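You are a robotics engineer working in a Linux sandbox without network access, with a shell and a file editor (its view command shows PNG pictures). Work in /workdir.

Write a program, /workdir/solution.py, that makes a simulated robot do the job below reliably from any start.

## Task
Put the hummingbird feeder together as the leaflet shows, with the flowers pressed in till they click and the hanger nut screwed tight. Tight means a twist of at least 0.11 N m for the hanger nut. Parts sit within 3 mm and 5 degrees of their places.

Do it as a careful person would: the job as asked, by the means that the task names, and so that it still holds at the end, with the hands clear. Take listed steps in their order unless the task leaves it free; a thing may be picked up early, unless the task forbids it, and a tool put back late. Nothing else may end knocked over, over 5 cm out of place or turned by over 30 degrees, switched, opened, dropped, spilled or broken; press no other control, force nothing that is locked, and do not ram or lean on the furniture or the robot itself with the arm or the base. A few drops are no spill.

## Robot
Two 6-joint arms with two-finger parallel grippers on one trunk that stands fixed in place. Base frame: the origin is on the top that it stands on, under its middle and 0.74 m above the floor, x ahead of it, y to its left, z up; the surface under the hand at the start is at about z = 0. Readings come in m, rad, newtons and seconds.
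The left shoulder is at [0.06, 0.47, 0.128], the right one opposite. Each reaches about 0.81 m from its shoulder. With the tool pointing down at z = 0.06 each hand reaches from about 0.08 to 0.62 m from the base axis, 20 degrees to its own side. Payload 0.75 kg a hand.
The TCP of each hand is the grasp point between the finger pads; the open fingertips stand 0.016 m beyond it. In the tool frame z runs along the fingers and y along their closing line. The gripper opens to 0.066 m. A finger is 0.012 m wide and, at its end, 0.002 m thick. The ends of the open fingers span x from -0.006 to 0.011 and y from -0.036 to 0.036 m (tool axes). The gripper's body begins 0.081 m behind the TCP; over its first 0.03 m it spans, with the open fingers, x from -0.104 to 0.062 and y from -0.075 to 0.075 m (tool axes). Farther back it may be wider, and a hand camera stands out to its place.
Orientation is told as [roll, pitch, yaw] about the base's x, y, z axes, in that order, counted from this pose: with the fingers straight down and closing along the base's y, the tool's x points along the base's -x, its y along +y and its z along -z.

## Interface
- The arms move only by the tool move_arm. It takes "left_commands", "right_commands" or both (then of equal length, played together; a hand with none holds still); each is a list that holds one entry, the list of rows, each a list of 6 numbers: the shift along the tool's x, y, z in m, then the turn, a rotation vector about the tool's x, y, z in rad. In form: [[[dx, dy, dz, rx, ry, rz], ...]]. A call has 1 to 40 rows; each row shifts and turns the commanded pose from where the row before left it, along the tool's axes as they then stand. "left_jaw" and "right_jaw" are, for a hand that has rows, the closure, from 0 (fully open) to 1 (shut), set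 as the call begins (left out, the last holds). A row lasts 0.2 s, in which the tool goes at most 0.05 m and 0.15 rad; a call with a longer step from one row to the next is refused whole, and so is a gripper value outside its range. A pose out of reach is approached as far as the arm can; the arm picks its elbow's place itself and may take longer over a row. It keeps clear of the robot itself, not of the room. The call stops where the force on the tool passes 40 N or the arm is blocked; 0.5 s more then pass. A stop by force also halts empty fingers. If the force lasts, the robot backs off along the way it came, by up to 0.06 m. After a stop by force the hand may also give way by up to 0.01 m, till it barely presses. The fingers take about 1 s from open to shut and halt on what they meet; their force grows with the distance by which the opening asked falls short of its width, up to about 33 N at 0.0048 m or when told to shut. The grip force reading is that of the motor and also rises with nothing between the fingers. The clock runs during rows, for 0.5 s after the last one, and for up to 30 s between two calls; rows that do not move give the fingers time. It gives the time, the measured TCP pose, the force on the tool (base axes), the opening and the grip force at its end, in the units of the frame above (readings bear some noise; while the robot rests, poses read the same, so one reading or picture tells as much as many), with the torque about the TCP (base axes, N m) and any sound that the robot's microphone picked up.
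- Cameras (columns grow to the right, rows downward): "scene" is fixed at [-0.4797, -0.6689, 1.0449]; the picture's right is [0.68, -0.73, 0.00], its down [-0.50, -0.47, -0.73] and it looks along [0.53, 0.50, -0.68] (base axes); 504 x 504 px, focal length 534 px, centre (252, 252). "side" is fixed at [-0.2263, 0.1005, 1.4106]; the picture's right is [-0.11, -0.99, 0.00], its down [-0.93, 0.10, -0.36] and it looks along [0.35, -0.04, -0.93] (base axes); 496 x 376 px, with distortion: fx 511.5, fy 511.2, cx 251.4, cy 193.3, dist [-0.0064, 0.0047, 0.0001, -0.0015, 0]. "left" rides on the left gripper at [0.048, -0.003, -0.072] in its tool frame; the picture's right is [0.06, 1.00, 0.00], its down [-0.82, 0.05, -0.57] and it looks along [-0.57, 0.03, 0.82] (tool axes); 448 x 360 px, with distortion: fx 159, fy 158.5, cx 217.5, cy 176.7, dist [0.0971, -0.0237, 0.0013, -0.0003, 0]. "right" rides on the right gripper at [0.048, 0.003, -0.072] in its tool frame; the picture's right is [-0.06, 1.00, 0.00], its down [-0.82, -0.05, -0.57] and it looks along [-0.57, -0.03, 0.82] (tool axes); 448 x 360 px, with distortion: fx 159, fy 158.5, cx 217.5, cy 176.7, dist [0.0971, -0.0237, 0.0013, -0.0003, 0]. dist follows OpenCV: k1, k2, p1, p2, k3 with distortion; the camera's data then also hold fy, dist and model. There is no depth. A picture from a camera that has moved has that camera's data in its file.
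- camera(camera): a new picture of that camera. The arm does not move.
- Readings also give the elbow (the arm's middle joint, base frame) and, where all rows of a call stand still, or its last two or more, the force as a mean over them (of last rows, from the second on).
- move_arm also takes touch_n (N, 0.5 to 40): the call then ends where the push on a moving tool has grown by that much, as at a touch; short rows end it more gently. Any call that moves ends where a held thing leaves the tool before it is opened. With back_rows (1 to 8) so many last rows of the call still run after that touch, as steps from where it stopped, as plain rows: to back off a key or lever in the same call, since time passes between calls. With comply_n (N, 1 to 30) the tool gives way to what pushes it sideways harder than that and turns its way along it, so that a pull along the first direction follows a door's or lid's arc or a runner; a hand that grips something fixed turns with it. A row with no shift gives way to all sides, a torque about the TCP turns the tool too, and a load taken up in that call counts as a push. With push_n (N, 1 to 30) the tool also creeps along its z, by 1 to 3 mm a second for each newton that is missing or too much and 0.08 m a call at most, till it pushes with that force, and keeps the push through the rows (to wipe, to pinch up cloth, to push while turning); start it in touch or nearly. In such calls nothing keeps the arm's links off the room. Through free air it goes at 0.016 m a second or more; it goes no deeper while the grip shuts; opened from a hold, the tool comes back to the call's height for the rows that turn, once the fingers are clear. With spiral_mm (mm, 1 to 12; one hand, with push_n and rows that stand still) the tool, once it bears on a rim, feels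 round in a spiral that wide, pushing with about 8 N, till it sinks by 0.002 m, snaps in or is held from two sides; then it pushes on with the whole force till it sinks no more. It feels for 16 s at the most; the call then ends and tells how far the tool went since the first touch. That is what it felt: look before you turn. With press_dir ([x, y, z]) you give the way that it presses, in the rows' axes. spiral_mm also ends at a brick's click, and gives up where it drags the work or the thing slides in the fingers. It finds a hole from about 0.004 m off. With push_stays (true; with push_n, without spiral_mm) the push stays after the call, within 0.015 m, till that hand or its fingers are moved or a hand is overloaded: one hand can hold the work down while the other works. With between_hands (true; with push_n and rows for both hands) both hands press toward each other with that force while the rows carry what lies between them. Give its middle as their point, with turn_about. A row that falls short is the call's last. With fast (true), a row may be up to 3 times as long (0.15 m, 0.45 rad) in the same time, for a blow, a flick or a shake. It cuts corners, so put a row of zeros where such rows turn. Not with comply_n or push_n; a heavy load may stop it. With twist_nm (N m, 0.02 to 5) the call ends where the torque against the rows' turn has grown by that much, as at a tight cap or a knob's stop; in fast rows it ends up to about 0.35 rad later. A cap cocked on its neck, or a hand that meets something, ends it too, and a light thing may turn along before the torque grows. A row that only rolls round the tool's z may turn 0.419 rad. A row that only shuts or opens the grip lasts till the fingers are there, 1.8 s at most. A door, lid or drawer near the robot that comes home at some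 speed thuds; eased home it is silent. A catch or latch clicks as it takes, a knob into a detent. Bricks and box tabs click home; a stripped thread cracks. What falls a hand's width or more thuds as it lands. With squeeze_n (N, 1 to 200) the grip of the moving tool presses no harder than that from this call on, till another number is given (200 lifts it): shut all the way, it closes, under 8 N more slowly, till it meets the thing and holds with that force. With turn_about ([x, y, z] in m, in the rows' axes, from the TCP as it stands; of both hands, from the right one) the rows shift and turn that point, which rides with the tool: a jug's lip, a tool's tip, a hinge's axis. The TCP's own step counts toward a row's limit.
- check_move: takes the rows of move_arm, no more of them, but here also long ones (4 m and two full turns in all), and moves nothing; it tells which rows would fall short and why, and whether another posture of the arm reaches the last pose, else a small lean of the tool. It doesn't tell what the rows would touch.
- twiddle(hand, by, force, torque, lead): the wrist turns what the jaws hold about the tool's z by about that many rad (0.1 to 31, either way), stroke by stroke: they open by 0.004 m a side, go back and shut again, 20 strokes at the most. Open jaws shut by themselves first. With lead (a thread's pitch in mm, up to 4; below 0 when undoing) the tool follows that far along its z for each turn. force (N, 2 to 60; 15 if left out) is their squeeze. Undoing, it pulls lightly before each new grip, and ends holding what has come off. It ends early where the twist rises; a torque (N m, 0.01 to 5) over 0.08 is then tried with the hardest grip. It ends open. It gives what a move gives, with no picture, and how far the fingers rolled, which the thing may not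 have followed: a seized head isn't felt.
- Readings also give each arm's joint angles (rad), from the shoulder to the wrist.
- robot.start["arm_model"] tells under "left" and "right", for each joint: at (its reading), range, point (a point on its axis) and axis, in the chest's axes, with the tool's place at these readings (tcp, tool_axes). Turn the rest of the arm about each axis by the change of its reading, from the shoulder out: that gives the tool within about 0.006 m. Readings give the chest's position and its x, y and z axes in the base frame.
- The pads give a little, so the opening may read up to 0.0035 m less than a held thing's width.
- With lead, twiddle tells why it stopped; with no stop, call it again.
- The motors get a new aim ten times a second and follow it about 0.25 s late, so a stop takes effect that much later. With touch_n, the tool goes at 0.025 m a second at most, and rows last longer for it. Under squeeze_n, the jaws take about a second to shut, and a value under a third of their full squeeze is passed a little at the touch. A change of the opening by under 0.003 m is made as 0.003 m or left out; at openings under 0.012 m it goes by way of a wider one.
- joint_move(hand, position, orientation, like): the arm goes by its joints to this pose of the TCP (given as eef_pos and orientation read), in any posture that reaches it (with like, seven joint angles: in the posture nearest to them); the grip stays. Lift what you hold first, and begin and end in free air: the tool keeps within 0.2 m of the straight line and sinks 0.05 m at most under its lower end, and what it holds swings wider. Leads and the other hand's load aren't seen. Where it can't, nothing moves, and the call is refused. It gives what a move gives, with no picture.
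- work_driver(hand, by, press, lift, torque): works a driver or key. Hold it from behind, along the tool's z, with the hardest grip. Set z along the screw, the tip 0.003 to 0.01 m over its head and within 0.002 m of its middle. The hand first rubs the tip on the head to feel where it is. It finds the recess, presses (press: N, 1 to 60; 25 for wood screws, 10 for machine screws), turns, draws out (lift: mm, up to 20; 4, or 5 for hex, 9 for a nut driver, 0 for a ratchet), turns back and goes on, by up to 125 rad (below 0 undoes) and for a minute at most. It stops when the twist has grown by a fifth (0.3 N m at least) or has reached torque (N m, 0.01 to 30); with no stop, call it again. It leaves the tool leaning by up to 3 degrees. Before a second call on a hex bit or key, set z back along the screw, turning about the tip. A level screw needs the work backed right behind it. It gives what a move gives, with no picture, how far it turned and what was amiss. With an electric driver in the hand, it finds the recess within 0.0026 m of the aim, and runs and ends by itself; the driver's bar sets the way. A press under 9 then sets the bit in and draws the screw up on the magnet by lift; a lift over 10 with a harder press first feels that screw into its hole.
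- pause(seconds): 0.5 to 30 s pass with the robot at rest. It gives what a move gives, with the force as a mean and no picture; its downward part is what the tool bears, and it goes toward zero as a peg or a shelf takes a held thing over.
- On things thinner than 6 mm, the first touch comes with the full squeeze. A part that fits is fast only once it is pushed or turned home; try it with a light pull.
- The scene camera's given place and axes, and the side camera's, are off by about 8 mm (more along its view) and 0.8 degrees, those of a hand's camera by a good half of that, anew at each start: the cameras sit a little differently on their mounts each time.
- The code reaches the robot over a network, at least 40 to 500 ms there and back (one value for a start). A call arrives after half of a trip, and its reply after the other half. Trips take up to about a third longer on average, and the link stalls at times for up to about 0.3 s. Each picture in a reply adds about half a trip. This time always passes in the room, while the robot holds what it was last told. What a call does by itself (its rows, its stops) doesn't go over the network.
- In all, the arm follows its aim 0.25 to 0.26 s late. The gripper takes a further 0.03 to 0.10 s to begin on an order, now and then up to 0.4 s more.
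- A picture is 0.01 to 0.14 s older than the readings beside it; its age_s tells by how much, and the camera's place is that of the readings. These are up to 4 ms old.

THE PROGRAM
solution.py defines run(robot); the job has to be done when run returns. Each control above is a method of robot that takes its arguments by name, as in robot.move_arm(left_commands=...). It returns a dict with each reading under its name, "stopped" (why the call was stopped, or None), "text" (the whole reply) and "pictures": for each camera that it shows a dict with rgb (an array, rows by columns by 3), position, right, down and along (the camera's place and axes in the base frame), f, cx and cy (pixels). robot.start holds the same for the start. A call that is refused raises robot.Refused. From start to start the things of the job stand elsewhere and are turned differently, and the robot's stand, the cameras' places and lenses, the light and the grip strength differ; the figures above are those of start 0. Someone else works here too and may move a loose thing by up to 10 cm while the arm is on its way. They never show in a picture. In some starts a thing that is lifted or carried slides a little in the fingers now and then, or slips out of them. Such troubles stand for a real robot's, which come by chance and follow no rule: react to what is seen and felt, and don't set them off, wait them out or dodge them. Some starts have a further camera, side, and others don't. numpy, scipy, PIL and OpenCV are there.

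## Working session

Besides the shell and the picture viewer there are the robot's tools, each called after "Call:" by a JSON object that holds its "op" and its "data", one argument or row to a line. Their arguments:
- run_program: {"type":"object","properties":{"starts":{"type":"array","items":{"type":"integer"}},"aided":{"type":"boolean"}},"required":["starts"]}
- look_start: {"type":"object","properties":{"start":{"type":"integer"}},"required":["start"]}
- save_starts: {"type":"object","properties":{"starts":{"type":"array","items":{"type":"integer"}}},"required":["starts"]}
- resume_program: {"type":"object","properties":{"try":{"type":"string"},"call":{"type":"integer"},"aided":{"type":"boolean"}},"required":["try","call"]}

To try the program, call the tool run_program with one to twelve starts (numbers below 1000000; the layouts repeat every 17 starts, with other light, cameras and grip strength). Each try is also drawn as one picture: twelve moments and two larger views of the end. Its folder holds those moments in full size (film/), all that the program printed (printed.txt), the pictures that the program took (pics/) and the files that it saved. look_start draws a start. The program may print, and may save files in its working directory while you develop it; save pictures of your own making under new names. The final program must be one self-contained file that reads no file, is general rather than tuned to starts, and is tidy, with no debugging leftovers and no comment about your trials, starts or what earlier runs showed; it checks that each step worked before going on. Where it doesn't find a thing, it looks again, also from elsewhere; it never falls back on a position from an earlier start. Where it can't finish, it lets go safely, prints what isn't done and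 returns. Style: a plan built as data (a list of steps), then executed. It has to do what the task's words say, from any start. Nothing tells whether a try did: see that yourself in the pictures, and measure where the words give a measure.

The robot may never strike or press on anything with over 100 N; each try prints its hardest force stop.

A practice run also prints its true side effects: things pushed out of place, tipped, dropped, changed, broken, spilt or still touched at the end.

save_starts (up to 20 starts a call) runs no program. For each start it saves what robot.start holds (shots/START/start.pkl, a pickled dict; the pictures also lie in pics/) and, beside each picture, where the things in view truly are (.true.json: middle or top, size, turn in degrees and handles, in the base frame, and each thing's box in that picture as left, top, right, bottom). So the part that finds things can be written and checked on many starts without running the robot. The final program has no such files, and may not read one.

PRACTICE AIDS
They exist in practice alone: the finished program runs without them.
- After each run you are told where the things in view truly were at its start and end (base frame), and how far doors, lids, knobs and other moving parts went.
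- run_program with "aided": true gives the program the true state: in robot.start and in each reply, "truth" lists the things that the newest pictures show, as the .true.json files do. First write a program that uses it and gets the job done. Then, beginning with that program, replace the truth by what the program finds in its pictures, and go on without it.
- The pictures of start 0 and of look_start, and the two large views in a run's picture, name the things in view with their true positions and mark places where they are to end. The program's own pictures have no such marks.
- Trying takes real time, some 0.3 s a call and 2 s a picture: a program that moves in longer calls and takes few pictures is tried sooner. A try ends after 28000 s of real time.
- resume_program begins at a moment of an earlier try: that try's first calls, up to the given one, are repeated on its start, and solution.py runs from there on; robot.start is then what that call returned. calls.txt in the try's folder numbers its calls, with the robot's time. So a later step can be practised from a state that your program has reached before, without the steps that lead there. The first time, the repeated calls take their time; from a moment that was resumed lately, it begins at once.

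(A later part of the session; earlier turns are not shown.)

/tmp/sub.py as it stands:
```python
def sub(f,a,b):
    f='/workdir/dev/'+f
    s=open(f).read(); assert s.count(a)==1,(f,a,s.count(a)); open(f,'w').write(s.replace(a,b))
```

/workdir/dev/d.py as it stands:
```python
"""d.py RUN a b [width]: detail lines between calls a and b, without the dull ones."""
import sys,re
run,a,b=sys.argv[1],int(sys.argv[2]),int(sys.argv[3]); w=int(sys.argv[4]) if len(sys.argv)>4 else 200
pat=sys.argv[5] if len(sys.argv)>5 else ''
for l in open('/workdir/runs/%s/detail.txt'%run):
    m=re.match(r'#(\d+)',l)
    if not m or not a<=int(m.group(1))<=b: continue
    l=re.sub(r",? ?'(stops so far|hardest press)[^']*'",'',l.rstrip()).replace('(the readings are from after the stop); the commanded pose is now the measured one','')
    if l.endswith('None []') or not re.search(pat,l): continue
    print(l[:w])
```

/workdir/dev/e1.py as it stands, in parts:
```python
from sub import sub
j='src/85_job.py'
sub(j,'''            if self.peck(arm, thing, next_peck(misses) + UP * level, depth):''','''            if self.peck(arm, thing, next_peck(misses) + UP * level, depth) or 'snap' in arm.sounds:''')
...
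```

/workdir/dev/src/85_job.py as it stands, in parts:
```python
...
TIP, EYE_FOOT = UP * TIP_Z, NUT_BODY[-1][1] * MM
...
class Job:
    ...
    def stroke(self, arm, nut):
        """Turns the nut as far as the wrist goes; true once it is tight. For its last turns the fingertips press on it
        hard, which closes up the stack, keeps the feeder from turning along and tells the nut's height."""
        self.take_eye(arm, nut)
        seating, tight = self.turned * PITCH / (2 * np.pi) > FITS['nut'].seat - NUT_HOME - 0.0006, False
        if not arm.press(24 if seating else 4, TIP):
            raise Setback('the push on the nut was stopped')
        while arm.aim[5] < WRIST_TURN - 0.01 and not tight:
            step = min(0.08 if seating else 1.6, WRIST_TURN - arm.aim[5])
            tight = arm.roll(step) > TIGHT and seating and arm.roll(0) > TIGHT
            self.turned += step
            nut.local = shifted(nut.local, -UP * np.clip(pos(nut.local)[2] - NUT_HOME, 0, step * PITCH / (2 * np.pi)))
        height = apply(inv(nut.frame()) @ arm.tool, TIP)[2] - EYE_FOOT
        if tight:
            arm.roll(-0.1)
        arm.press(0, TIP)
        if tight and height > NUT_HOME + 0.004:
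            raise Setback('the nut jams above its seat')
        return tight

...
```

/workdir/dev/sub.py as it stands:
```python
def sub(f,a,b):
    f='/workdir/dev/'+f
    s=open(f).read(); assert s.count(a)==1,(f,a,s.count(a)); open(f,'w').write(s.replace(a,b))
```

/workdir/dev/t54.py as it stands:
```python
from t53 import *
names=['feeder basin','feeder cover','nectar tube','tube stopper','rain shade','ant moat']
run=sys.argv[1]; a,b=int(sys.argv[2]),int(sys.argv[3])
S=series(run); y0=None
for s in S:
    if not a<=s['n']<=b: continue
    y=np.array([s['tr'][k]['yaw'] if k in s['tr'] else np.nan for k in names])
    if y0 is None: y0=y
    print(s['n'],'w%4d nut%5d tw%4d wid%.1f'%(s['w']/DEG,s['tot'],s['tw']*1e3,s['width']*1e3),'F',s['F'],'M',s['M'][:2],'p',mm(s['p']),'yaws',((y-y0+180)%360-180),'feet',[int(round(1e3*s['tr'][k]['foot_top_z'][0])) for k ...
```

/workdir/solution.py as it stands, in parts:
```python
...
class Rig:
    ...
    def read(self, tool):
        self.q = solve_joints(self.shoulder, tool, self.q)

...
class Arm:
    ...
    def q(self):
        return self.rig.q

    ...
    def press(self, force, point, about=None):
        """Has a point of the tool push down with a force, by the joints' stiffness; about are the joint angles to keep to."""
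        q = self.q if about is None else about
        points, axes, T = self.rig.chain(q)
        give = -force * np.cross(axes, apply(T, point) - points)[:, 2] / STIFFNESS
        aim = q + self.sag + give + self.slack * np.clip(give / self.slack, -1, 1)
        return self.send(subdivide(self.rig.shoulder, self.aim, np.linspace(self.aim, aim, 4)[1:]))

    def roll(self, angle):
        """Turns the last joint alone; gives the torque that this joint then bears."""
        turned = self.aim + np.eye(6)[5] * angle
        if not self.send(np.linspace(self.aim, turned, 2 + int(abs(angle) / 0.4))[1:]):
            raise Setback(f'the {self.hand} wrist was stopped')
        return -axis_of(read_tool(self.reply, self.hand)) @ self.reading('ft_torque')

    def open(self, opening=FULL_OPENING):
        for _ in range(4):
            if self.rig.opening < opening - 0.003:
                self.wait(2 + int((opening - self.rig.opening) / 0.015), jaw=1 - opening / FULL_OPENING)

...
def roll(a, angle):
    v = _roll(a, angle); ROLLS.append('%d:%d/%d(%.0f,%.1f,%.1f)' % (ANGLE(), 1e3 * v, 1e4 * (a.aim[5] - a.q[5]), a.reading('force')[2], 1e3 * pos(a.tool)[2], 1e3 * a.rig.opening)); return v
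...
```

```bash
cd /workdir/dev; python3 d.py 039_start71 955 990 260; python3 t54.py 039_start71 955 1046 | cut -c1-230 | awk 'NR<=22 || NR%4==0'
```

```text
#956   press 0 True [ 405.6 -145.5  201.8] F [5.0, 5.6, 3.2]
#956 STROKE 2087:-47/-64(1,219.6,40.0) 2091:76/122(23,219.4,3.0) 2096:92/136(29,219.3,3.0) 2100:118/114(25,219.3,3.0) 2105:78/133(26,219.3,3.0) 2110:89/106(29,219.1,3.0) 2114:91/156(29,219.1,3.0) 2119:102/134(28,219.1,3.0) 2123:100/142(26,219.1,3.0) 2128:82/15
#960 look right w40.0 sh0.93 nu0.76 MISS
#968   t=1399.9 move_arm stopped in row 3 (right hand): the force on the tool passed its limit at 40 N  ['stopped in row 3 (right hand): the force on the tool passed its limit at 40 N ']
#968   press 24 False [ 406.  -144.8  201.8] F [2.1, 2.4, 4.0]
#968 STROKE 2267:-62/-76(-0,218.2,40.0) nut@basin p[  0.3   0.2 182.6] tilt 0.3 az 60 spin -6.0 sup 0.76/1.00 TRUE [400, -146, 200] foot 0.182 tilt 0 66.0
#968 SETBACK the push on the nut was stopped ['screw', '<genexpr>', 'stroke', 'stroke']
#975 look right w50.3 ba0.46 sh0.99 mo0.81 nu0.71 MISS
#975 APPROACH nut@basin p[  0.3   0.3 182.7] tilt 0.3 az 61 spin -6.0 sup 0.71/1.00 TRUE [400, -146, 200] foot 0.182 tilt 0 right pitch -0 final True q [ 0.76  0.48  0.82 -0.03  1.87 -2.63]
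#979 look right w50.3 sh0.92 mo0.80 nu0.80 MISS
#987   press 24 True [ 404.3 -146.3  201.3] F [0.4, 1.5, 27.3]
955 w 159 nut 2266 tw 121 wid3.2 F [-1.2 -0.9 20.2] M [ 0.33 -0.26] p [ 403.7 -148.8  216.7] yaws [0. 0. 0. 0. 0. 0.] feet [0, 19, 31, 109, 119, 160, 182] [0, 0, 0, 0, 0, 0, 0]
956 w 159 nut 2266 tw-119 wid3.2 F [5.  5.6 3.2] M [-0.05  0.01] p [ 403.8 -148.7  216.6] yaws [0. 0. 0. 0. 0. 0.] feet [0, 19, 31, 109, 119, 160, 182] [0, 0, 0, 0, 0, 0, 0]
957 w 159 nut 2267 tw  -9 wid40.0 F [2.7 2.8 1.7] M [-0.06  0.01] p [ 404.4 -148.9  216.4] yaws [1. 0. 0. 0. 0. 0.] feet [0, 19, 31, 109, 119, 160, 182] [0, 0, 0, 0, 0, 0, 0]
958 w -20 nut 2267 tw -62 wid40.0 F [ 0.   0.1 -0.2] M [-0.02 -0.06] p [ 403.3 -149.8  217. ] yaws [1. 0. 0. 0. 0. 0.] feet [0, 19, 31, 109, 119, 160, 182] [0, 0, 0, 0, 0, 0, 0]
959 w -20 nut 2267 tw -95 wid40.0 F [1.9 2.8 0.3] M [-0.02  0.1 ] p [ 403.5 -149.6  217. ] yaws [1. 0. 0. 0. 0. 0.] feet [0, 19, 31, 109, 119, 160, 182] [0, 0, 0, 0, 0, 0, 0]
961 w -20 nut 2267 tw -30 wid40.0 F [-4.2 -3.9 -1.4] M [-0.09 -0.01] p [ 403.6 -149.1  217.6] yaws [1. 0. 0. 0. 0. 0.] feet [0, 19, 31, 109, 119, 160, 182] [0, 0, 0, 0, 0, 0, 0]
962 w -20 nut 2267 tw  43 wid40.0 F [4.  3.4 2.7] M [-0.03  0.11] p [ 404.9 -145.6  216.9] yaws [1. 0. 0. 0. 0. 0.] feet [0, 19, 31, 109, 119, 160, 182] [0, 0, 0, 0, 0, 0, 0]
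963 w -20 nut 2267 tw   7 wid40.0 F [ 1.7  1.3 -3. ] M [ 0.01 -0.05] p [ 403.  -148.6  217.4] yaws [1. 0. 0. 0. 0. 0.] feet [0, 19, 31, 109, 119, 160, 182] [0, 0, 0, 0, 0, 0, 0]
964 w -20 nut 2267 tw  11 wid40.0 F [3.5 3.6 0.5] M [-0.11  0.05] p [ 403.9 -148.   219.3] yaws [1. 0. 0. 0. 0. 0.] feet [0, 19, 31, 109, 119, 160, 182] [0, 0, 0, 0, 0, 0, 0]
965 w -20 nut 2267 tw  46 wid40.0 F [-0.3 -1.5  0.5] M [ 0.03 -0.12] p [ 405.  -146.9  220.2] yaws [1. 0. 0. 0. 0. 0.] feet [0, 19, 31, 109, 119, 160, 182] [0, 0, 0, 0, 0, 0, 0]
966 w -20 nut 2267 tw -31 wid40.0 F [-2.4 -3.8 -1.1] M [ 0.06 -0.06] p [ 404.2 -147.9  217.9] yaws [1. 0. 0. 0. 0. 0.] feet [0, 19, 31, 109, 119, 160, 182] [0, 0, 0, 0, 0, 0, 0]
967 w -20 nut 2267 tw -19 wid3.0 F [-2.3 -2.4  0.8] M [0.06 0.02] p [ 404.3 -147.8  217.7] yaws [1. 0. 0. 0. 0. 0.] feet [0, 19, 31, 109, 119, 160, 182] [0, 0, 0, 0, 0, 0, 0]
968 w -20 nut 2267 tw  -2 wid3.2 F [2.1 2.4 4. ] M [-0.06 -0.07] p [ 404.1 -148.2  216.5] yaws [1. 0. 0. 0. 0. 0.] feet [0, 19, 31, 109, 119, 160, 182] [0, 0, 0, 0, 0, 0, 0]
969 w -20 nut 2266 tw -11 wid15.1 F [-3.8 -4.5 -2.1] M [ 0.05 -0.05] p [ 403.3 -149.4  216.7] yaws [0. 0. 0. 0. 0. 0.] feet [0, 19, 31, 109, 119, 160, 182] [0, 0, 0, 0, 0, 0, 0]
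970 w -20 nut 2266 tw -41 wid15.1 F [-6.6 -6.  -4.8] M [ 0.01 -0.05] p [ 403.4 -148.6  270.9] yaws [0. 0. 0. 0. 0. 0.] feet [0, 19, 31, 109, 119, 160, 182] [0, 0, 0, 0, 0, 0, 0]
971 w -20 nut 2266 tw  40 wid15.1 F [0.  0.  1.5] M [0.03 0.01] p [ 404.  -148.   267.2] yaws [0. 0. 0. 0. 0. 0.] feet [0, 19, 31, 109, 119, 160, 182] [0, 0, 0, 0, 0, 0, 0]
972 w-150 nut 2266 tw -62 wid50.3 F [-5.6 -6.2 -4. ] M [ 0.05 -0.07] p [ 405.8 -145.3  284.9] yaws [0. 0. 0. 0. 0. 0.] feet [0, 19, 31, 109, 119, 160, 182] [0, 0, 0, 0, 0, 0, 0]
973 w-150 nut 2266 tw -18 wid50.3 F [6.7 6.4 3. ] M [-0.1   0.05] p [ 405.2 -146.8  247.2] yaws [0. 0. 0. 0. 0. 0.] feet [0, 19, 31, 109, 119, 160, 182] [0, 0, 0, 0, 0, 0, 0]
974 w-150 nut 2266 tw -59 wid50.3 F [6.2 6.4 4.2] M [-0.05  0.03] p [ 405.1 -146.8  247.3] yaws [0. 0. 0. 0. 0. 0.] feet [0, 19, 31, 109, 119, 160, 182] [0, 0, 0, 0, 0, 0, 0]
976 w-150 nut 2266 tw  48 wid50.3 F [6.7 5.5 3. ] M [-0.07 -0.01] p [ 404.2 -147.   217.9] yaws [0. 0. 0. 0. 0. 0.] feet [0, 19, 31, 109, 119, 160, 182] [0, 0, 0, 0, 0, 0, 0]
977 w-150 nut 2266 tw  29 wid50.3 F [6.4 6.2 2.2] M [-0.07  0.01] p [ 403.9 -147.2  217.5] yaws [0. 0. 0. 0. 0. 0.] feet [0, 19, 31, 109, 119, 160, 182] [0, 0, 0, 0, 0, 0, 0]
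978 w-150 nut 2266 tw  49 wid50.3 F [6.6 4.8 1.8] M [-0.11  0.01] p [ 403.9 -147.2  217.6] yaws [0. 0. 0. 0. 0. 0.] feet [0, 19, 31, 109, 119, 160, 182] [0, 0, 0, 0, 0, 0, 0]
981 w-151 nut 2266 tw   0 wid50.3 F [3.9 3.7 1.7] M [-0.12  0.04] p [ 405.3 -148.4  218. ] yaws [0. 0. 0. 0. 0. 0.] feet [0, 19, 31, 109, 119, 160, 182] [0, 0, 0, 0, 0, 0, 0]
985 w-150 nut 2266 tw-130 wid50.3 F [3.3 4.4 0. ] M [-0.07  0.01] p [ 403.4 -146.7  217.3] yaws [0. 0. 0. 0. 0. 0.] feet [0, 19, 31, 109, 119, 160, 182] [0, 0, 0, 0, 0, 0, 0]
989 w-142 nut 2275 tw 102 wid3.0 F [-3.2 -4.7 24.5] M [ 0.35 -0.07] p [ 403.2 -150.6  216.4] yaws [-50. -51. -51. -51. -51. -51.] feet [0, 19, 31, 109, 119, 160, 182] [0, 0, 0, 0, 0, 0, 0]
993 w-124 nut 2293 tw 159 wid3.0 F [-6.3 -8.3 20.8] M [ 0.31 -0.12] p [ 403.  -152.6  216.6] yaws [-50. -51. -51. -51. -51. -51.] feet [0, 19, 31, 109, 119, 160, 182] [0, 0, 0, 0, 0, 0, 0]
997 w-106 nut 2310 tw 194 wid2.9 F [-3.2 -4.3 27.2] M [0.19 0.01] p [ 403.3 -153.4  217.1] yaws [-51. -51. -51. -51. -51. -51.] feet [-1, 19, 31, 109, 118, 160, 182] [1, 1, 1, 1, 1, 1, 1]
1001 w -87 nut 2327 tw 213 wid2.9 F [-2.7 -2.9 29.1] M [0.01 0.06] p [ 402.5 -153.4  217.5] yaws [-52. -53. -53. -52. -52. -53.] feet [-1, 18, 31, 109, 118, 160, 182] [1, 1, 1, 1, 1, 1, 1]
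1005 w -69 nut 2343 tw 175 wid2.9 F [-8.  -5.8 24.5] M [ 0.02 -0.08] p [ 400.6 -152.5  217.3] yaws [-54. -55. -54. -54. -54. -55.] feet [-1, 18, 32, 109, 118, 160, 182] [1, 1, 1, 1, 1, 1, 1]
1009 w -50 nut 2358 tw 225 wid2.9 F [-8.6 -6.6 23.9] M [0.12 0.05] p [ 398.1 -149.8  217.4] yaws [-57. -58. -57. -57. -57. -58.] feet [-1, 18, 32, 109, 118, 160, 182] [1, 1, 1, 1, 1, 1, 1]
1013 w -32 nut 2370 tw 199 wid2.9 F [-9.8 -5.7 23.9] M [ 0.04 -0.04] p [ 395.5 -147.1  217.2] yaws [-60. -61. -60. -60. -60. -61.] feet [-1, 19, 31, 109, 118, 160, 182] [1, 1, 1, 1, 1, 1, 1]
1017 w -14 nut 2386 tw 145 wid2.9 F [-8.  -1.7 25.6] M [-0.02  0.14] p [ 393.1 -144.2  217. ] yaws [-62. -63. -62. -62. -62. -63.] feet [-1, 19, 31, 109, 118, 160, 182] [1, 1, 1, 1, 1, 1, 1]
1021 w   3 nut 2403 tw 140 wid2.9 F [-7.5 -0.2 24.4] M [-0.04  0.05] p [ 390.9 -141.5  216.7] yaws [-63. -64. -64. -63. -64. -64.] feet [0, 19, 31, 109, 118, 159, 182] [0, 0, 0, 0, 1, 1, 1]
1025 w  22 nut 2419 tw 179 wid2.9 F [-10.2  -2.2  21.4] M [ 0.27 -0.02] p [ 389.3 -138.8  216.2] yaws [-64. -64. -64. -64. -64. -64.] feet [0, 19, 31, 109, 118, 159, 181] [0, 0, 0, 0, 0, 0, 0]
1029 w  40 nut 2436 tw 169 wid2.9 F [-5.5  2.5 24.7] M [0.11 0.16] p [ 388.5 -136.5  216.1] yaws [-64. -64. -64. -64. -64. -64.] feet [0, 19, 31, 109, 118, 159, 181] [0, 0, 0, 0, 0, 0, 0]
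1033 w  58 nut 2454 tw 186 wid2.9 F [-5.5  3.4 22.2] M [0.22 0.  ] p [ 388.9 -134.2  215.9] yaws [-64. -64. -64. -64. -64. -64.] feet [0, 19, 31, 109, 118, 159, 181] [0, 0, 0, 0, 0, 0, 0]
1037 w  77 nut 2472 tw 199 wid2.9 F [-3.8  4.2 20.9] M [0.3  0.07] p [ 389.9 -133.1  216. ] yaws [-64. -65. -64. -64. -64. -65.] feet [0, 19, 31, 109, 118, 159, 181] [0, 0, 0, 0, 0, 0, 0]
1041 w  95 nut 2483 tw 335 wid3.0 F [-3.6  3.9 19.6] M [ 0.42 -0.13] p [ 391.2 -131.8  215.9] yaws [-64. -65. -65. -65. -65. -65.] feet [0, 19, 31, 109, 118, 159, 181] [0, 0, 0, 0, 0, 0, 0]
1045 w  95 nut 2478 tw -36 wid3.2 F [-3.6  4.8 20.7] M [ 0.39 -0.15] p [ 392.8 -134.3  215.7] yaws [-67. -68. -68. -68. -68. -68.] feet [0, 19, 31, 109, 118, 159, 181] [0, 0, 0, 0, 0, 0, 0]
```

```bash
cd /workdir/dev; python3 d.py 039_start62 345 360 330; echo; python3 d.py 039_start77 415 430 330
```

```text
#347 look left w66.0 ba0.75 st0.99 tu0.82 MISS
#347 APPROACH tube@table p[386.3 262.2   0.2] tilt 0.0 az 138 spin -16.1 sup 0.82/1.00 TRUE [370, 271, 43] foot 0.0 tilt 0 left pitch 42 final True q [-0.1  -0.06  2.28 -0.95  0.93 -1.25]
#354 look left w48.4 ba0.72 st0.91 tu0.84 fl0.87 MISS  tube@left p[-37.5   0.3  57. ] tilt 0.5 az -131 spin 4.7 sup 0.84/0.90 TRUE [370, 272, 90] foot 0.048 tilt 0
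#355   t=613.0 move_arm stopped in row 8 (left hand): the held thing left the tool; the commanded pose is now the measured one ['stopped in row 8 (left hand): the held thing left the tool; the commanded pose is now the measured one']
#355 SETBACK the left arm was stopped on its way ['<lambda>', 'stack', 'bring', 'carry', 'sight', 'travel']

#424 look right w26.5 ba0.63 sh1.00 mo0.69 MISS  shade@right p[-19.2   0.1  33.3] tilt 0.4 az 53 spin 14.2 sup 1.00/0.66 TRUE [530, -180, 62] foot 0.041 tilt 0
#425   t=735.8 move_arm stopped in row 6 (right hand): the held thing left the tool; the commanded pose is now the measured one ['stopped in row 6 (right hand): the held thing left the tool; the commanded pose is now the measured one']
#425 SETBACK the right arm was stopped on its way ['<lambda>', 'stack', 'bring', 'carry', 'sight', 'travel']
```

```bash
cd /workdir/dev; cp -r src src_039; python3 - <<'E'
from sub import sub
sub('src/85_job.py', """        if not arm.press(24 if seating else 4, TIP):
            raise""", """        q = arm.q.copy()
        if not all(arm.press(force, TIP, q) for force in ((12, 24) if seating else (4,))):
            raise""")
sub('src/85_job.py', """        if tight:
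            arm.roll(-0.1)
""", "")
E
python3 build.py; wc ../solution.py; cat build.py; sed -n 1,420p ../solution.py | cut -c1-220
```

```text
2344 lines
  2344  14258 115381 ../solution.py
import sys, glob, base64
parts=[open(f).read() for f in sorted(glob.glob('/workdir/dev/src/*.py'))]
text=''.join(p.rstrip('\n')+('\n\n' if i==0 else '\n\n\n') for i,p in enumerate(parts)).rstrip('\n')+'\n'
if len(sys.argv)>1:
    text+='\n\n'+open('/workdir/dev/rec.py').read()+open('/workdir/dev/viz.py').read()
    if len(sys.argv)>2: text+='\nBLOB = base64.b64decode(%r)\n'%base64.b64encode(open(sys.argv[2],'rb').read())
    else: text+='\nBLOB = None\n'
    text+=open('/workdir/dev/exp/dbg.py').read()+open('/workdir/dev/exp/%s.py'%sys.argv[1]).read()
compile(text,'solution.py','exec')
open('/workdir/solution.py','w').write(text); print(len(text.splitlines()),'lines')
"""Assembles a hummingbird feeder with two arms and their hand cameras.

Models of the parts are fitted to the hand cameras' pictures. One Kalman filter holds the parts' poses together with
the arms' errors, so every look also calibrates the arms. Grasps and paths are searched for against that model.
"""

from dataclasses import dataclass
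from itertools import product
from typing import Callable

import cv2
import numpy as np
from scipy.sparse.csgraph import dijkstra
from scipy.spatial.distance import cdist
from scipy.spatial.transform import Rotation

# ---------------------------------------------------------------- geometry

MM, DEG = 1e-3, np.pi / 180
UP = np.array([0.0, 0.0, 1.0])
COMPASS = np.array([[1.0, 0, 0], [0, 1, 0], [-1, 0, 0], [0, -1, 0]])


def unit(v):
    return v / np.maximum(np.linalg.norm(v, axis=-1, keepdims=True), 1e-12)


def wrap(angle, period=2 * np.pi):
    return (angle + period / 2) % period - period / 2


def heading(angle):
    return np.stack([np.cos(angle), np.sin(angle), np.zeros_like(angle)], -1)


def azimuth(v):
    return np.arctan2(v[..., 1], v[..., 0])


def turn(axis, angle):
    """Rotation(s) about the coordinate axis 0, 1 or 2."""
    angle = np.asarray(angle, float)
    i, j = (axis + 1) % 3, (axis + 2) % 3
    R = np.zeros(angle.shape + (3, 3))
    R[..., axis, axis] = 1
    R[..., i, i] = R[..., j, j] = np.cos(angle)
    R[..., j, i] = np.sin(angle)
    R[..., i, j] = -R[..., j, i]
    return R


def exp_rot(vector):
    return Rotation.from_rotvec(vector).as_matrix()


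def log_rot(R):
    return Rotation.from_matrix(R).as_rotvec()


def swing(a, b):
    """The shortest rotation that takes direction a to direction b."""
    axis = np.cross(a, b)
    if np.linalg.norm(axis) < 1e-9:
        axis = np.cross(a, [0.6, 0.8, 0.0]) * 1e-9
    return exp_rot(unit(axis) * np.arctan2(np.linalg.norm(axis), a @ b))


def angle_between(a, b):
    return np.arccos(np.clip((unit(a) * unit(b)).sum(-1), -1, 1))


def pose(p=(0, 0, 0), R=np.eye(3)):
    p, R = np.asarray(p, float), np.asarray(R, float)
    T = np.zeros(np.broadcast_shapes(p.shape[:-1], R.shape[:-2]) + (4, 4))
    T[..., :3, :3], T[..., :3, 3], T[..., 3, 3] = R, p, 1
    return T


def pos(T):
    return T[..., :3, 3]


def rot(T):
    return T[..., :3, :3]


def axis_of(T):
    return T[..., :3, 2]


def inv(T):
    R = np.swapaxes(rot(T), -1, -2)
    return pose(-(R @ pos(T)[..., None])[..., 0], R)


def apply(T, points):
    return points @ np.swapaxes(rot(T), -1, -2) + (pos(T)[..., None, :] if np.ndim(points) > 1 else pos(T))


def shifted(T, by):
    return pose(pos(T) + by, rot(T))


def twists(axes, point=None):
    """Columns (velocity at the origin, spin) for shifts along the axes, or turns about them through a point."""
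    axes = np.atleast_2d(axes)
    if point is None:
        return np.c_[axes, np.zeros_like(axes)].T
    return np.c_[np.cross(point, axes), axes].T


def nudged(T, by):
    """A pose shifted by the first three numbers and turned about its own origin by the last three."""
    return pose(pos(T) + by[:3], exp_rot(by[3:]) @ rot(T))


def nudges(frame, point):
    """Twists for shifts along a frame's axes and turns about them through a point."""
    return np.c_[twists(rot(frame).T), twists(rot(frame).T, point)]


def spread(shift, spin, axes=np.eye(3)):
    """Covariance of a nudge, from its deviations along and about the given axes."""
    both = np.kron(np.eye(2), axes)
    return both @ np.diag(np.r_[np.broadcast_to(shift, 3), np.broadcast_to(spin, 3)] ** 2) @ both.T


def pivoted(covariance, lever):
    """Covariance of a nudge whose turns are about a point that lies back from the origin by a lever."""
    A = np.eye(6)
    A[:3, 3:] = np.cross(np.eye(3), lever).T
    return A @ covariance @ A.T


def facing(z):
    """Some axes whose z is the given direction."""
    return swing(UP, unit(z))


# ---------------------------------------------------------------- arm kinematics

HANDS = ('left', 'right')
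UPPER_ARM, FOREARM, HAND_LENGTH = np.array([0.05955, 0.0, 0.3]), 0.3, 0.1997
LINK_TO_TOOL = np.array([[0.0, 0, 1], [0, 1, 0], [-1, 0, 0]])
TOOL_DOWN = np.diag([-1.0, 1, -1])
JOINT_LOW = np.array([-2.6, -1.6, 0.42, -2.85, 0.2, -2.88])
JOINT_HIGH = np.array([2.6, 1.15, 2.85, 2.85, 2.1, 2.88])
JOINT_LEVERS = np.array([0.5, 0.5, 0.4, 0.2, 0.22, 0.11])


def linkage(shoulder, q):
    """Points on the six joint axes, the axes, and the tool's pose, for joint angles q."""
    q = np.moveaxis(q, -1, 0)
    waist = turn(2, q[0])
    elbow = shoulder + waist @ turn(1, q[1]) @ UPPER_ARM
    fore = waist @ turn(1, q[1] + q[2] - np.pi / 2)
    wrist = elbow + fore[..., 0] * FOREARM
    rolled = fore @ turn(0, q[3])
    R = rolled @ turn(1, q[4]) @ turn(0, q[5]) @ LINK_TO_TOOL
    base = np.broadcast_to(shoulder, elbow.shape)
    points = np.stack([base, base, elbow, wrist, wrist, wrist], -2)
    axes = np.stack([waist[..., 2], waist[..., 1], waist[..., 1], fore[..., 0], rolled[..., 1], R[..., 2]], -2)
    return points, axes, pose(wrist + R[..., 2] * HAND_LENGTH, R)


def solve_joints(shoulder, T, like=None):
    """Joint angles for tool poses (elbow up); out of reach gives a stretched elbow."""
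    w = pos(T) - axis_of(T) * HAND_LENGTH - shoulder
    upper, lean = np.linalg.norm(UPPER_ARM), np.arctan2(UPPER_ARM[0], UPPER_ARM[2])
    bend = np.arccos(np.clip(((w * w).sum(-1) - upper ** 2 - FOREARM ** 2) / (2 * upper * FOREARM), -1, 1))
    q0, q2 = azimuth(w), bend + lean
    q1 = (np.arctan2(np.hypot(w[..., 0], w[..., 1]), w[..., 2]) - lean
          - np.arctan2(FOREARM * np.sin(bend), upper + FOREARM * np.cos(bend)))
    M = np.swapaxes(turn(2, q0) @ turn(1, q1 + q2 - np.pi / 2), -1, -2) @ rot(T) @ LINK_TO_TOOL.T
    q = np.stack([q0, q1, q2, np.arctan2(M[..., 1, 0], -M[..., 2, 0]), np.arccos(np.clip(M[..., 0, 0], -1, 1)),
                  np.arctan2(M[..., 0, 1], M[..., 0, 2])], -1)
    if like is None:
        return q
    one, other = (wrap(v - like) for v in (q, q * [1, 1, 1, 1, -1, 1] + [0, 0, 0, np.pi, 0, np.pi]))
    return like + np.where((np.abs(one).sum(-1) <= np.abs(other).sum(-1))[..., None], one, other)


def tool_axes(yaw, pitch):
    """Fingers down and closing level; the camera looks towards yaw, and a positive pitch brings it on top."""
    return turn(2, yaw) @ turn(1, pitch) @ TOOL_DOWN


def read_tool(reply, hand):
    return pose(reply[hand + '_eef_pos'], Rotation.from_euler('xyz', reply[hand + '_orientation']).as_matrix() @ TOOL_DOWN)


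def mirror(hand):
    """Signs between the joint angles used here and those that the robot tells."""
    return np.ones(6) if hand == 'right' else np.array([-1, 1, 1, -1, 1, -1])


def read_joints(reply, hand):
    return np.delete(reply[hand + '_joint angles'], 2) * mirror(hand)


# ---------------------------------------------------------------- the parts

FIFTH = 2 * np.pi / 5
RED, YELLOW, GREEN, BLUE, WHITE, CLEAR, BRASS, MIRROR = range(8)
OUTLINE, HOLE, STEP, CREASE = range(4)
GRID, GRID_REACH = 0.5 * MM, 0.08


class Shape:
    """A part as a union of solids of revolution about its z, with round marks and straight bars; sizes are in mm."""

    def __init__(self, colour, solids, marks=(), bars=(), loose=(), rests=(), five=False):
        self.colour, self.five = colour, five
        faces, corners = [], []
        for centre, profile, hue in solids:
            profile = np.array(profile, float) * MM
            first = len(faces)
            for k, a in enumerate(profile):
                faces.append((*np.multiply(centre, MM), *a, *profile[(k + 1) % len(profile)], hue))
                corners.append((first + (k - 1) % len(profile), first + k))
        faces, self.corners = np.array(faces), np.array(corners)
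        self.centre, self.a, self.b, self.hue = faces[:, :2], faces[:, 2:4], faces[:, 4:6], faces[:, 6].astype(int)
        self.length = np.linalg.norm(self.b - self.a, axis=1)
        self.run = unit(self.b - self.a)
        self.normal = self.run[:, ::-1] * [1, -1]
        self.marks, self.bars = marks, np.array(bars, float).reshape(-1, 7) * MM
        self.loose = np.array(loose, float).reshape(-1, 2) * MM
        self.rests = [turn(1, tilt * DEG) @ turn(2, FIFTH / 2 * (tilt > 0)) for tilt in rests]
        swept = [np.array(profile, float) * MM + np.outer([r > 0 for r, _ in profile], [np.linalg.norm(centre) * MM, 0])
                 for centre, profile, _ in solids] + [self.loose] * (len(loose) > 0)
        self.radius, self.height = np.concatenate(swept).max(0)
        self.middle = UP * min(self.height / 2, 0.045)
        around = heading(np.arange(20) * np.pi / 10)
        rims = [np.r_[c, z] + r * around for c, (r, z) in zip(self.centre, self.a)]
        self.hull = np.concatenate(rims + [UP * z + r * around for r, z in self.loose])
        self.size = np.linalg.norm(self.hull - self.middle, axis=1).max()
        inside = np.zeros((int((self.height + 2 * GRID_REACH) / GRID), int((self.radius + GRID_REACH) / GRID)), np.uint8)
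        for profile in swept:
            cv2.fillPoly(inside, [np.int32(np.round((profile + [0, GRID_REACH]) / GRID))], 1)
        self.field = GRID * np.subtract(*(cv2.distanceTransform(m, cv2.DIST_L2, 0) for m in (1 - inside, inside)))

    def distance(self, X):
        """Signed distance of points from the part, as if it were spun about its axis."""
        row = np.clip((X[..., 2] + GRID_REACH) / GRID + 0.5, 0, len(self.field) - 1).astype(int)
        column = np.minimum(np.hypot(X[..., 0], X[..., 1]) / GRID + 0.5, self.field.shape[1] - 1).astype(int)
        return self.field[row, column]

    def resting(self, place, R, floor=0.0):
        """The pose in which the part, turned by R, lies on a level floor with its middle over a place."""
        return pose(np.r_[place[:2] - (R @ self.middle)[:2], floor - (self.hull @ R[2]).min()], R)

    def settled(self, R):
        """How the part comes to rest when it is let go on a floor turned by R."""
        rest = min(self.rests[:3], key=lambda rest: abs(np.arccos(rest[2, 2]) - angle_between(R[:, 2], UP)))
        return swing(R[:, 2], turn(2, azimuth(R[:, 2])) @ rest[:, 2]) @ R

    def cast(self, eye, rays):
        """Distance along each unit ray from the eye to the surface (inf for a miss)."""
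        o = eye[:2] - self.centre
        nr, nz = self.normal.T
        h, dz = (self.normal * self.a).sum(1) - nz * eye[2], rays[:, 2:]
        A = nr ** 2 * (1 - dz ** 2) - (nz * dz) ** 2
        B = nr ** 2 * (rays[:, :2] @ o.T) + h * nz * dz
        D = B * B - A * (nr ** 2 * (o ** 2).sum(1) - h * h)
        root = np.sqrt(np.maximum(D, 0))
        A = np.where(np.abs(A) < 1e-12, 1e-12, A)
        best = np.full(len(rays), np.inf)
        for t in ((-B - root) / A, (-B + root) / A):
            r = np.hypot(o[:, 0] + t * rays[:, :1], o[:, 1] + t * rays[:, 1:2]) - self.a[:, 0]
            z = eye[2] + t * dz - self.a[:, 1]
            along = r * self.run[:, 0] + z * self.run[:, 1]
            hit = (t > 0) & (along >= 0) & (along <= self.length) & (np.abs(r * nr + z * nz) < 2e-5)
            best = np.minimum(best, np.where(hit, t, np.inf).min(1))
        return best

    def edges(self, eye, focal):
        """Edge points in view from the eye: place, outward direction, kind, hue and whether they show the spin."""
        pixel = np.linalg.norm(eye - self.middle) / focal
        spacing = max(2 * pixel, self.radius / 22)
        found = []

        def circle(centre, r, z):
            count = int(np.clip(2 * np.pi * r / spacing, 12, 140))
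            out = heading(np.arange(count) * 2 * np.pi / count)
            return np.r_[centre, z] + out * r, out

        def add(P, tangent, hint, kind, hue, centre):
            rows = np.empty((len(P), 12))
            rows[:, :3], rows[:, 3:6], rows[:, 6:9], rows[:, 9], rows[:, 10:] = P, tangent, hint, kind, (hue, np.any(centre))
            found.append(rows)

        for i, j in self.corners:
            (r, z), n, m = self.a[j], self.normal[i], self.normal[j]
            if r == 0 or n[0] * m[1] - n[1] * m[0] <= 0:
                continue
            P, out = circle(self.centre[j], r, z)
            back = unit(eye - P)
            front = [(out * back).sum(1) * v[0] + back[:, 2] * v[1] for v in (n, m)]
            contour = (front[0] > 0) != (front[1] > 0)
            keep = contour | ((np.minimum(*front) > 0.25) & (n @ m < 0.3))
            add(P[keep], out[keep][:, [1, 0, 2]] * [-1, 1, 0], out[keep] * (n + m)[0] + UP * (n + m)[1],
                np.where(contour, STEP, CREASE)[keep], self.hue[j], self.centre[j])
        for j in np.nonzero((self.normal[:, 0] > 0.05) & (self.length > 2 * pixel))[0]:
            o, (nr, nz) = eye[:2] - self.centre[j], self.normal[j]
            cosine = (nr * self.a[j, 0] - nz * (eye[2] - self.a[j, 1])) / (nr * np.linalg.norm(o) + 1e-9)
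            count = int(self.length[j] / spacing) + 1
            rz = self.a[j] + np.outer((np.arange(count) + 0.5) / count, self.b[j] - self.a[j])
            for sign in (-1, 1) if abs(cosine) < 1 else ():
                out = heading(azimuth(o) + sign * np.arccos(cosine))
                add(np.r_[self.centre[j], 0] + rz[:, :1] * out + rz[:, 1:] * UP, self.run[j, 0] * out + self.run[j, 1] * UP,
                    nr * out + nz * UP, STEP, self.hue[j], self.centre[j])
        for centre, r, z, kind, hue in self.marks:
            P, out = circle(np.multiply(centre, MM), r * MM, z * MM)
            if unit(eye - P.mean(0))[2] > 0.3 and r * MM > 1.2 * pixel:
                add(P, out[:, [1, 0, 2]] * [-1, 1, 0], out, kind, hue, centre)
        for bar in self.bars:
            P = np.linspace(bar[:3], bar[3:6], 4)
            side = unit(np.cross(bar[3:6] - bar[:3], P - eye))
            for sign in (-1, 1):
                add(P + sign * side * bar[6], bar[3:6] - bar[:3], sign * side, STEP, self.colour, True)
        found = np.concatenate(found)
        P, (kind, hue, spun) = found[:, :3], found[:, 9:].T.astype(int)
        side = unit(np.cross(found[:, 3:6], P - eye))
        side *= np.where((side * found[:, 6:9]).sum(1) < 0, -1, 1)[:, None]
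        depth = np.linalg.norm(P - eye, axis=1)
        near, far = (self.cast(eye, unit(P + side * (depth * px / focal)[:, None] - eye)) for px in (0.3, 2.0))
        seen = (near > depth - 1.5 * MM) & (far > depth - 3 * MM - 3 * pixel)
        if len(self.loose):
            to_loop = UP * self.loose[:, 1].mean() - eye
            seen &= np.linalg.norm(np.cross(unit(P - eye), to_loop), axis=1) > self.loose[:, 0].max()
        kind = np.where((kind == STEP) & np.isinf(far), OUTLINE, kind)
        return P[seen], side[seen], kind[seen], hue[seen], spun[seen] > 0


def hoop(radius, z, thickness):
    """Profile of a round wire bent to a ring."""
    steps = (np.arange(12) + 0.5) * np.pi / 6
    return np.c_[radius + 1.02 * thickness * np.cos(steps), z + 1.02 * thickness * np.sin(steps)]


def fivefold(radius):
    return [radius * heading(k * FIFTH)[:2] for k in range(5)]


AXIS = (0, 0)
NUT_BODY = [(0, 0), (13.8, 0), (13.9, 15.6), (12, 18.5), (0, 18.5)]
SHAPES = {
    'basin': Shape(RED, [
        (AXIS, [(0, 0), (66, 0), (67.4, 2.5), (67.7, 27.2), (64, 27), (64, 4), (7.7, 4), (7.7, 20), (5.5, 23), (0, 23)], RED),
        (AXIS, hoop(89.8, 17.1, 3.1), RED),
        (AXIS, [(0, 23), (2.8, 23), (2.8, 193.6), (2, 194.8), (0, 194.8)], BRASS)],
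        bars=[(*a, 17.2, *b, 17.2, 2.9) for a, b in zip(fivefold(71), fivefold(84))], rests=[0], five=True),
    'cover': Shape(RED, [
        (AXIS, [(3.85, 7.3), (58, 7.3), (58, 0), (63, 0), (63, 7.3), (68.7, 7.3), (68.5, 12.5), (28.1, 13), (27.8, 26.6),
                (26.2, 27), (26.2, 13), (3.85, 13)], RED)],
        marks=[(c, 4.25, 13, HOLE, RED) for c in fivefold(48)] + [(AXIS, 3.85, 13, HOLE, RED)], rests=[0, 180], five=True),
    'tube': Shape(CLEAR, [(AXIS, [(22, 0), (24.7, 0), (25.1, 85.2), (22, 85.2)], CLEAR)], rests=[0, 90]),
    'stopper': Shape(WHITE, [(AXIS, [(3.65, 0), (21.5, 0), (21.5, 7.5), (27, 7.5), (27.05, 17), (3.65, 17)], WHITE)],
                     marks=[(AXIS, 3.65, 17, HOLE, WHITE)], rests=[0, 180]),
    'shade': Shape(GREEN, [
        (AXIS, [(3.65, 7), (12, 7), (12, 15), (75.1, 0.6), (75.1, 3.1), (45, 13.6), (13.6, 21.5), (13.7, 41.1), (3.65, 41.1)],
         GREEN)],
        marks=[(AXIS, 3.65, 41.1, HOLE, GREEN)], rests=[0]),
    'moat': Shape(BLUE, [
        (AXIS, [(3.65, 0), (21.2, 0), (21.9, 19.3), (19, 19.3), (19, 3), (7.4, 3), (7.7, 22.1), (3.65, 22.1)], BLUE)],
        marks=[(AXIS, 3.65, 22.1, HOLE, BLUE)], rests=[0, 90, 180]),
    'flower': Shape(YELLOW, [(c, [(0, 16.4), (5.65, 16.4), (5.78, 24.6), (0, 24.6)], YELLOW) for c in fivefold(8)] + [
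        (AXIS, [(0, 0), (2.5, 0), (3.6, 1.8), (3.6, 11.8), (8, 11.8), (8.1, 16.6), (5, 24.5), (0, 24.5)], YELLOW)],
        marks=[(AXIS, 4.7, 25, OUTLINE, WHITE)], rests=[0, 60, 180, 90], five=True),
    'nut': Shape(BRASS, [(AXIS, NUT_BODY, BRASS)], loose=[(0, 18), (7, 20), (10, 27), (7, 35), (0, 37)], rests=[90, 0, 119]),
}
# Off the table the nut mirrors what is round it, so that only its edges tell.
SHINY_NUT = Shape(MIRROR, [(AXIS, NUT_BODY, MIRROR)], marks=[(AXIS, *rim, OUTLINE, MIRROR) for rim in NUT_BODY[2:4]],
                  loose=[(0, 21), (5, 24), (5, 31), (0, 34)])
PLATE = 0.013
COLLAR = Shape(RED, [(AXIS, [(26.2, 0), (28.6, 0), (28.6, 27), (26.2, 27)], RED)])


# ---------------------------------------------------------------- pictures

TABLE_LOW, TABLE_HIGH = np.array([-0.08, -0.62]), np.array([0.7, 0.62])


def ramp(x, low, high):
    return np.clip((x - low) / np.subtract(high, low, dtype=np.float32), 0, 1)


def sample(image, uv):
    flat = np.ascontiguousarray(uv, np.float32).reshape(-1, uv.shape[-2], 2)
    out = cv2.remap(image, flat, None, cv2.INTER_LINEAR, borderMode=cv2.BORDER_REPLICATE)
    return out.reshape(uv.shape[:-1] + image.shape[2:])


def disc(size):
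    return cv2.getStructuringElement(cv2.MORPH_ELLIPSE, (size, size))


def on_table(P):
    return ((P[..., :2] > TABLE_LOW) & (P[..., :2] < TABLE_HIGH)).all(-1)


def at_height(camera, rays, z):
    """Where rays in the camera's frame meet a level plane; those that miss it land far off."""
    rays = rays @ rot(camera).T
    return pos(camera) + rays * ((z - pos(camera)[2]) / np.minimum(rays[..., 2:], -1e-3))


def told_pose(data):
    return pose(data['position'], Rotation.from_matrix(np.array([data['right'], data['down'], data['along']]).T).as_matrix())


class Lens:
    """A camera's optics, and the table's tint as that camera renders it."""

    def __init__(self, data):
        self.size = np.array(data['rgb'].shape[1::-1])
        self.focal = np.array([data['f'], data.get('fy', data['f'])], float)
        self.centre = np.array([data['cx'], data['cy']], float)
        self.dist = np.array(data.get('dist', np.zeros(5)), float)
        self.grid = self.rays(np.dstack(np.meshgrid(*(np.arange(0, n, 4) for n in self.size))))
```

```bash
cd /workdir; python3 - <<'E'
import ast,re,collections
src=open('solution.py').read(); t=ast.parse(src)
words=collections.Counter(re.findall(r'[A-Za-z_]\w*',src))
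names=[]
for n in ast.walk(t):
    if isinstance(n,(ast.FunctionDef,ast.ClassDef)): names.append(n.name)
    if isinstance(n,ast.Attribute) and isinstance(n.ctx,ast.Store): names.append(n.attr)
    if isinstance(n,ast.Name) and isinstance(n.ctx,ast.Store): names.append(n.id)
    if isinstance(n,ast.arg): names.append(n.arg)
    if isinstance(n,ast.alias): names.append((n.asname or n.name))
print('once:',sorted({n for n in names if words[n]<2}))
# attributes stored but never loaded
st={n.attr for n in ast.walk(t) if isinstance(n,ast.Attribute) and isinstance(n.ctx,ast.Store)}
ld={n.attr for n in ast.walk(t) if isinstance(n,ast.Attribute) and isinstance(n.ctx,ast.Load)}
print('attr never read:',st-ld)
for f in ast.walk(t):
    if isinstance(f,ast.FunctionDef):
        s={n.id for n in ast.walk(f) if isinstance(n,ast.Name) and isinstance(n.ctx,ast.Store)}|{a.arg for a in f.args.args}
        l={n.id for n in ast.walk(f) if isinstance(n,ast.Name) and isinstance(n.ctx,ast.Load)}
        u=s-l-{'_','self'}
        if u: print(f.name,u)
print('longest line',max(map(len,src.splitlines())))
E
grep -n "print(\|open(\|truth\|import \|sleep" solution.py | grep -v "arm.open\|def open"; grep -n "#" solution.py | grep -v -- "-----" | cut -c1-200
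```

```text
once: ['__getitem__']
attr never read: set()
accept {'rig'}
longest line 143
7:from dataclasses import dataclass
8:from itertools import product
9:from typing import Callable
11:import cv2
12:import numpy as np
13:from scipy.sparse.csgraph import dijkstra
14:from scipy.spatial.distance import cdist
15:from scipy.spatial.transform import Rotation
2320:        print(f'Setback: {setback}')
2341:            print('Not done:', '; '.join(left.name for left in PLAN[k:] if left.needed))
2344:    print(f'Not seen in place: {", ".join(astray)}' if astray else 'The feeder is put together.')
372:# Off the table the nut mirrors what is round it, so that only its edges tell.
1243:CARE = np.array([1, 1, 0.6, 0.04, 0.04, 0.02])  # how much shifts and turns of the tool count against each other
1464:# Poses of the right hand (x, y, z in m; yaw, pitch, roll in degrees), mirrored for the left.
1807:TIGHT = 0.33  # N m at the wrist: the twist asked for, the wrist's own friction and a margin
1825:        self.turned = 0.0  # how far the nut has been screwed on
1834:    # Looking
1908:    # Taking and letting go
1995:    # Carrying
2075:    # Fitting
2250:    # Setbacks and checks
```

```bash
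cd /workdir; grep -n -A22 "def accept" solution.py; grep -n "accept(" solution.py; awk 'length>130' solution.py | wc -l
```

```text
940:    def accept(self, rig, thing, match, J):
941-        doubt = max(1, self.surprise(J, match) / 8)
942-        self.update(J, match.H / doubt, match.g / doubt, match.blur() * doubt)
943-        thing.match, thing.misses = match, 0
944-        thing.sightings += 1
945-
946-    def identify(self, rig, picture, thing, place, floor, others):
947-        """Tries the ways in which a part can lie on a level floor about a place; gives the best match.
948-        Its less usual ways need more proof from afar, and unless it is easily upset or has fallen."""
949-        camera, shape, proof = rig.camera(), thing.shape, max(rig.range_to(place) / 0.15, 1) * (1 if thing.upset else 4)
950-        axes, matches = np.kron(np.eye(2), rot(camera).T), []
951-
952-        def attempt(rest, yaw, about, shift, spin):
953-            R = turn(2, yaw) @ shape.rests[rest]
954-            prior = axes @ table_spread(shape, R, shift, spin) @ axes.T + spread(1.5 * MM, 0.015)
955-            match = Match(picture, shape, inv(camera) @ shape.resting(about, R, floor), prior + self.doubt(rig, place), others).fit()
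956-            match.merit = match.judged() * (1, 0.94, 0.92, 0.78)[rest] ** proof
957-            matches.append(match)
958-            return match
959-
960-        lying = [rest for rest, R in enumerate(shape.rests) if abs(R[2, 2]) < 0.98]
961-        for rest, R in enumerate(shape.rests):
962-            if rest in lying:
937:        self.accept(rig, thing, match, J)
940:    def accept(self, rig, thing, match, J):
991:        self.accept(rig, thing, match, self.relative(rig, thing)[1])
1017:            self.accept(rig, thing, match, self.relative(rig, thing)[1])
15
```

```bash
cd /workdir/dev; sed -i 's/def accept(self, rig, thing, match, J)/def accept(self, thing, match, J)/; s/self\.accept(rig, thing, match/self.accept(thing, match/' src/50_world.py; grep -n "accept" src/*.py exp/dbg.py rec.py viz.py | cut -c1-160; python3 build.py; cp ../solution.py final_040.py; md5sum ../solution.py
```

```text
src/50_world.py:257:        self.accept(thing, match, J)
src/50_world.py:260:    def accept(self, thing, match, J):
src/50_world.py:311:        self.accept(thing, match, self.relative(rig, thing)[1])
src/50_world.py:337:            self.accept(thing, match, self.relative(rig, thing)[1])
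2344 lines
f40c5b9871504a4367dc17f2c6aeb162  ../solution.py
```

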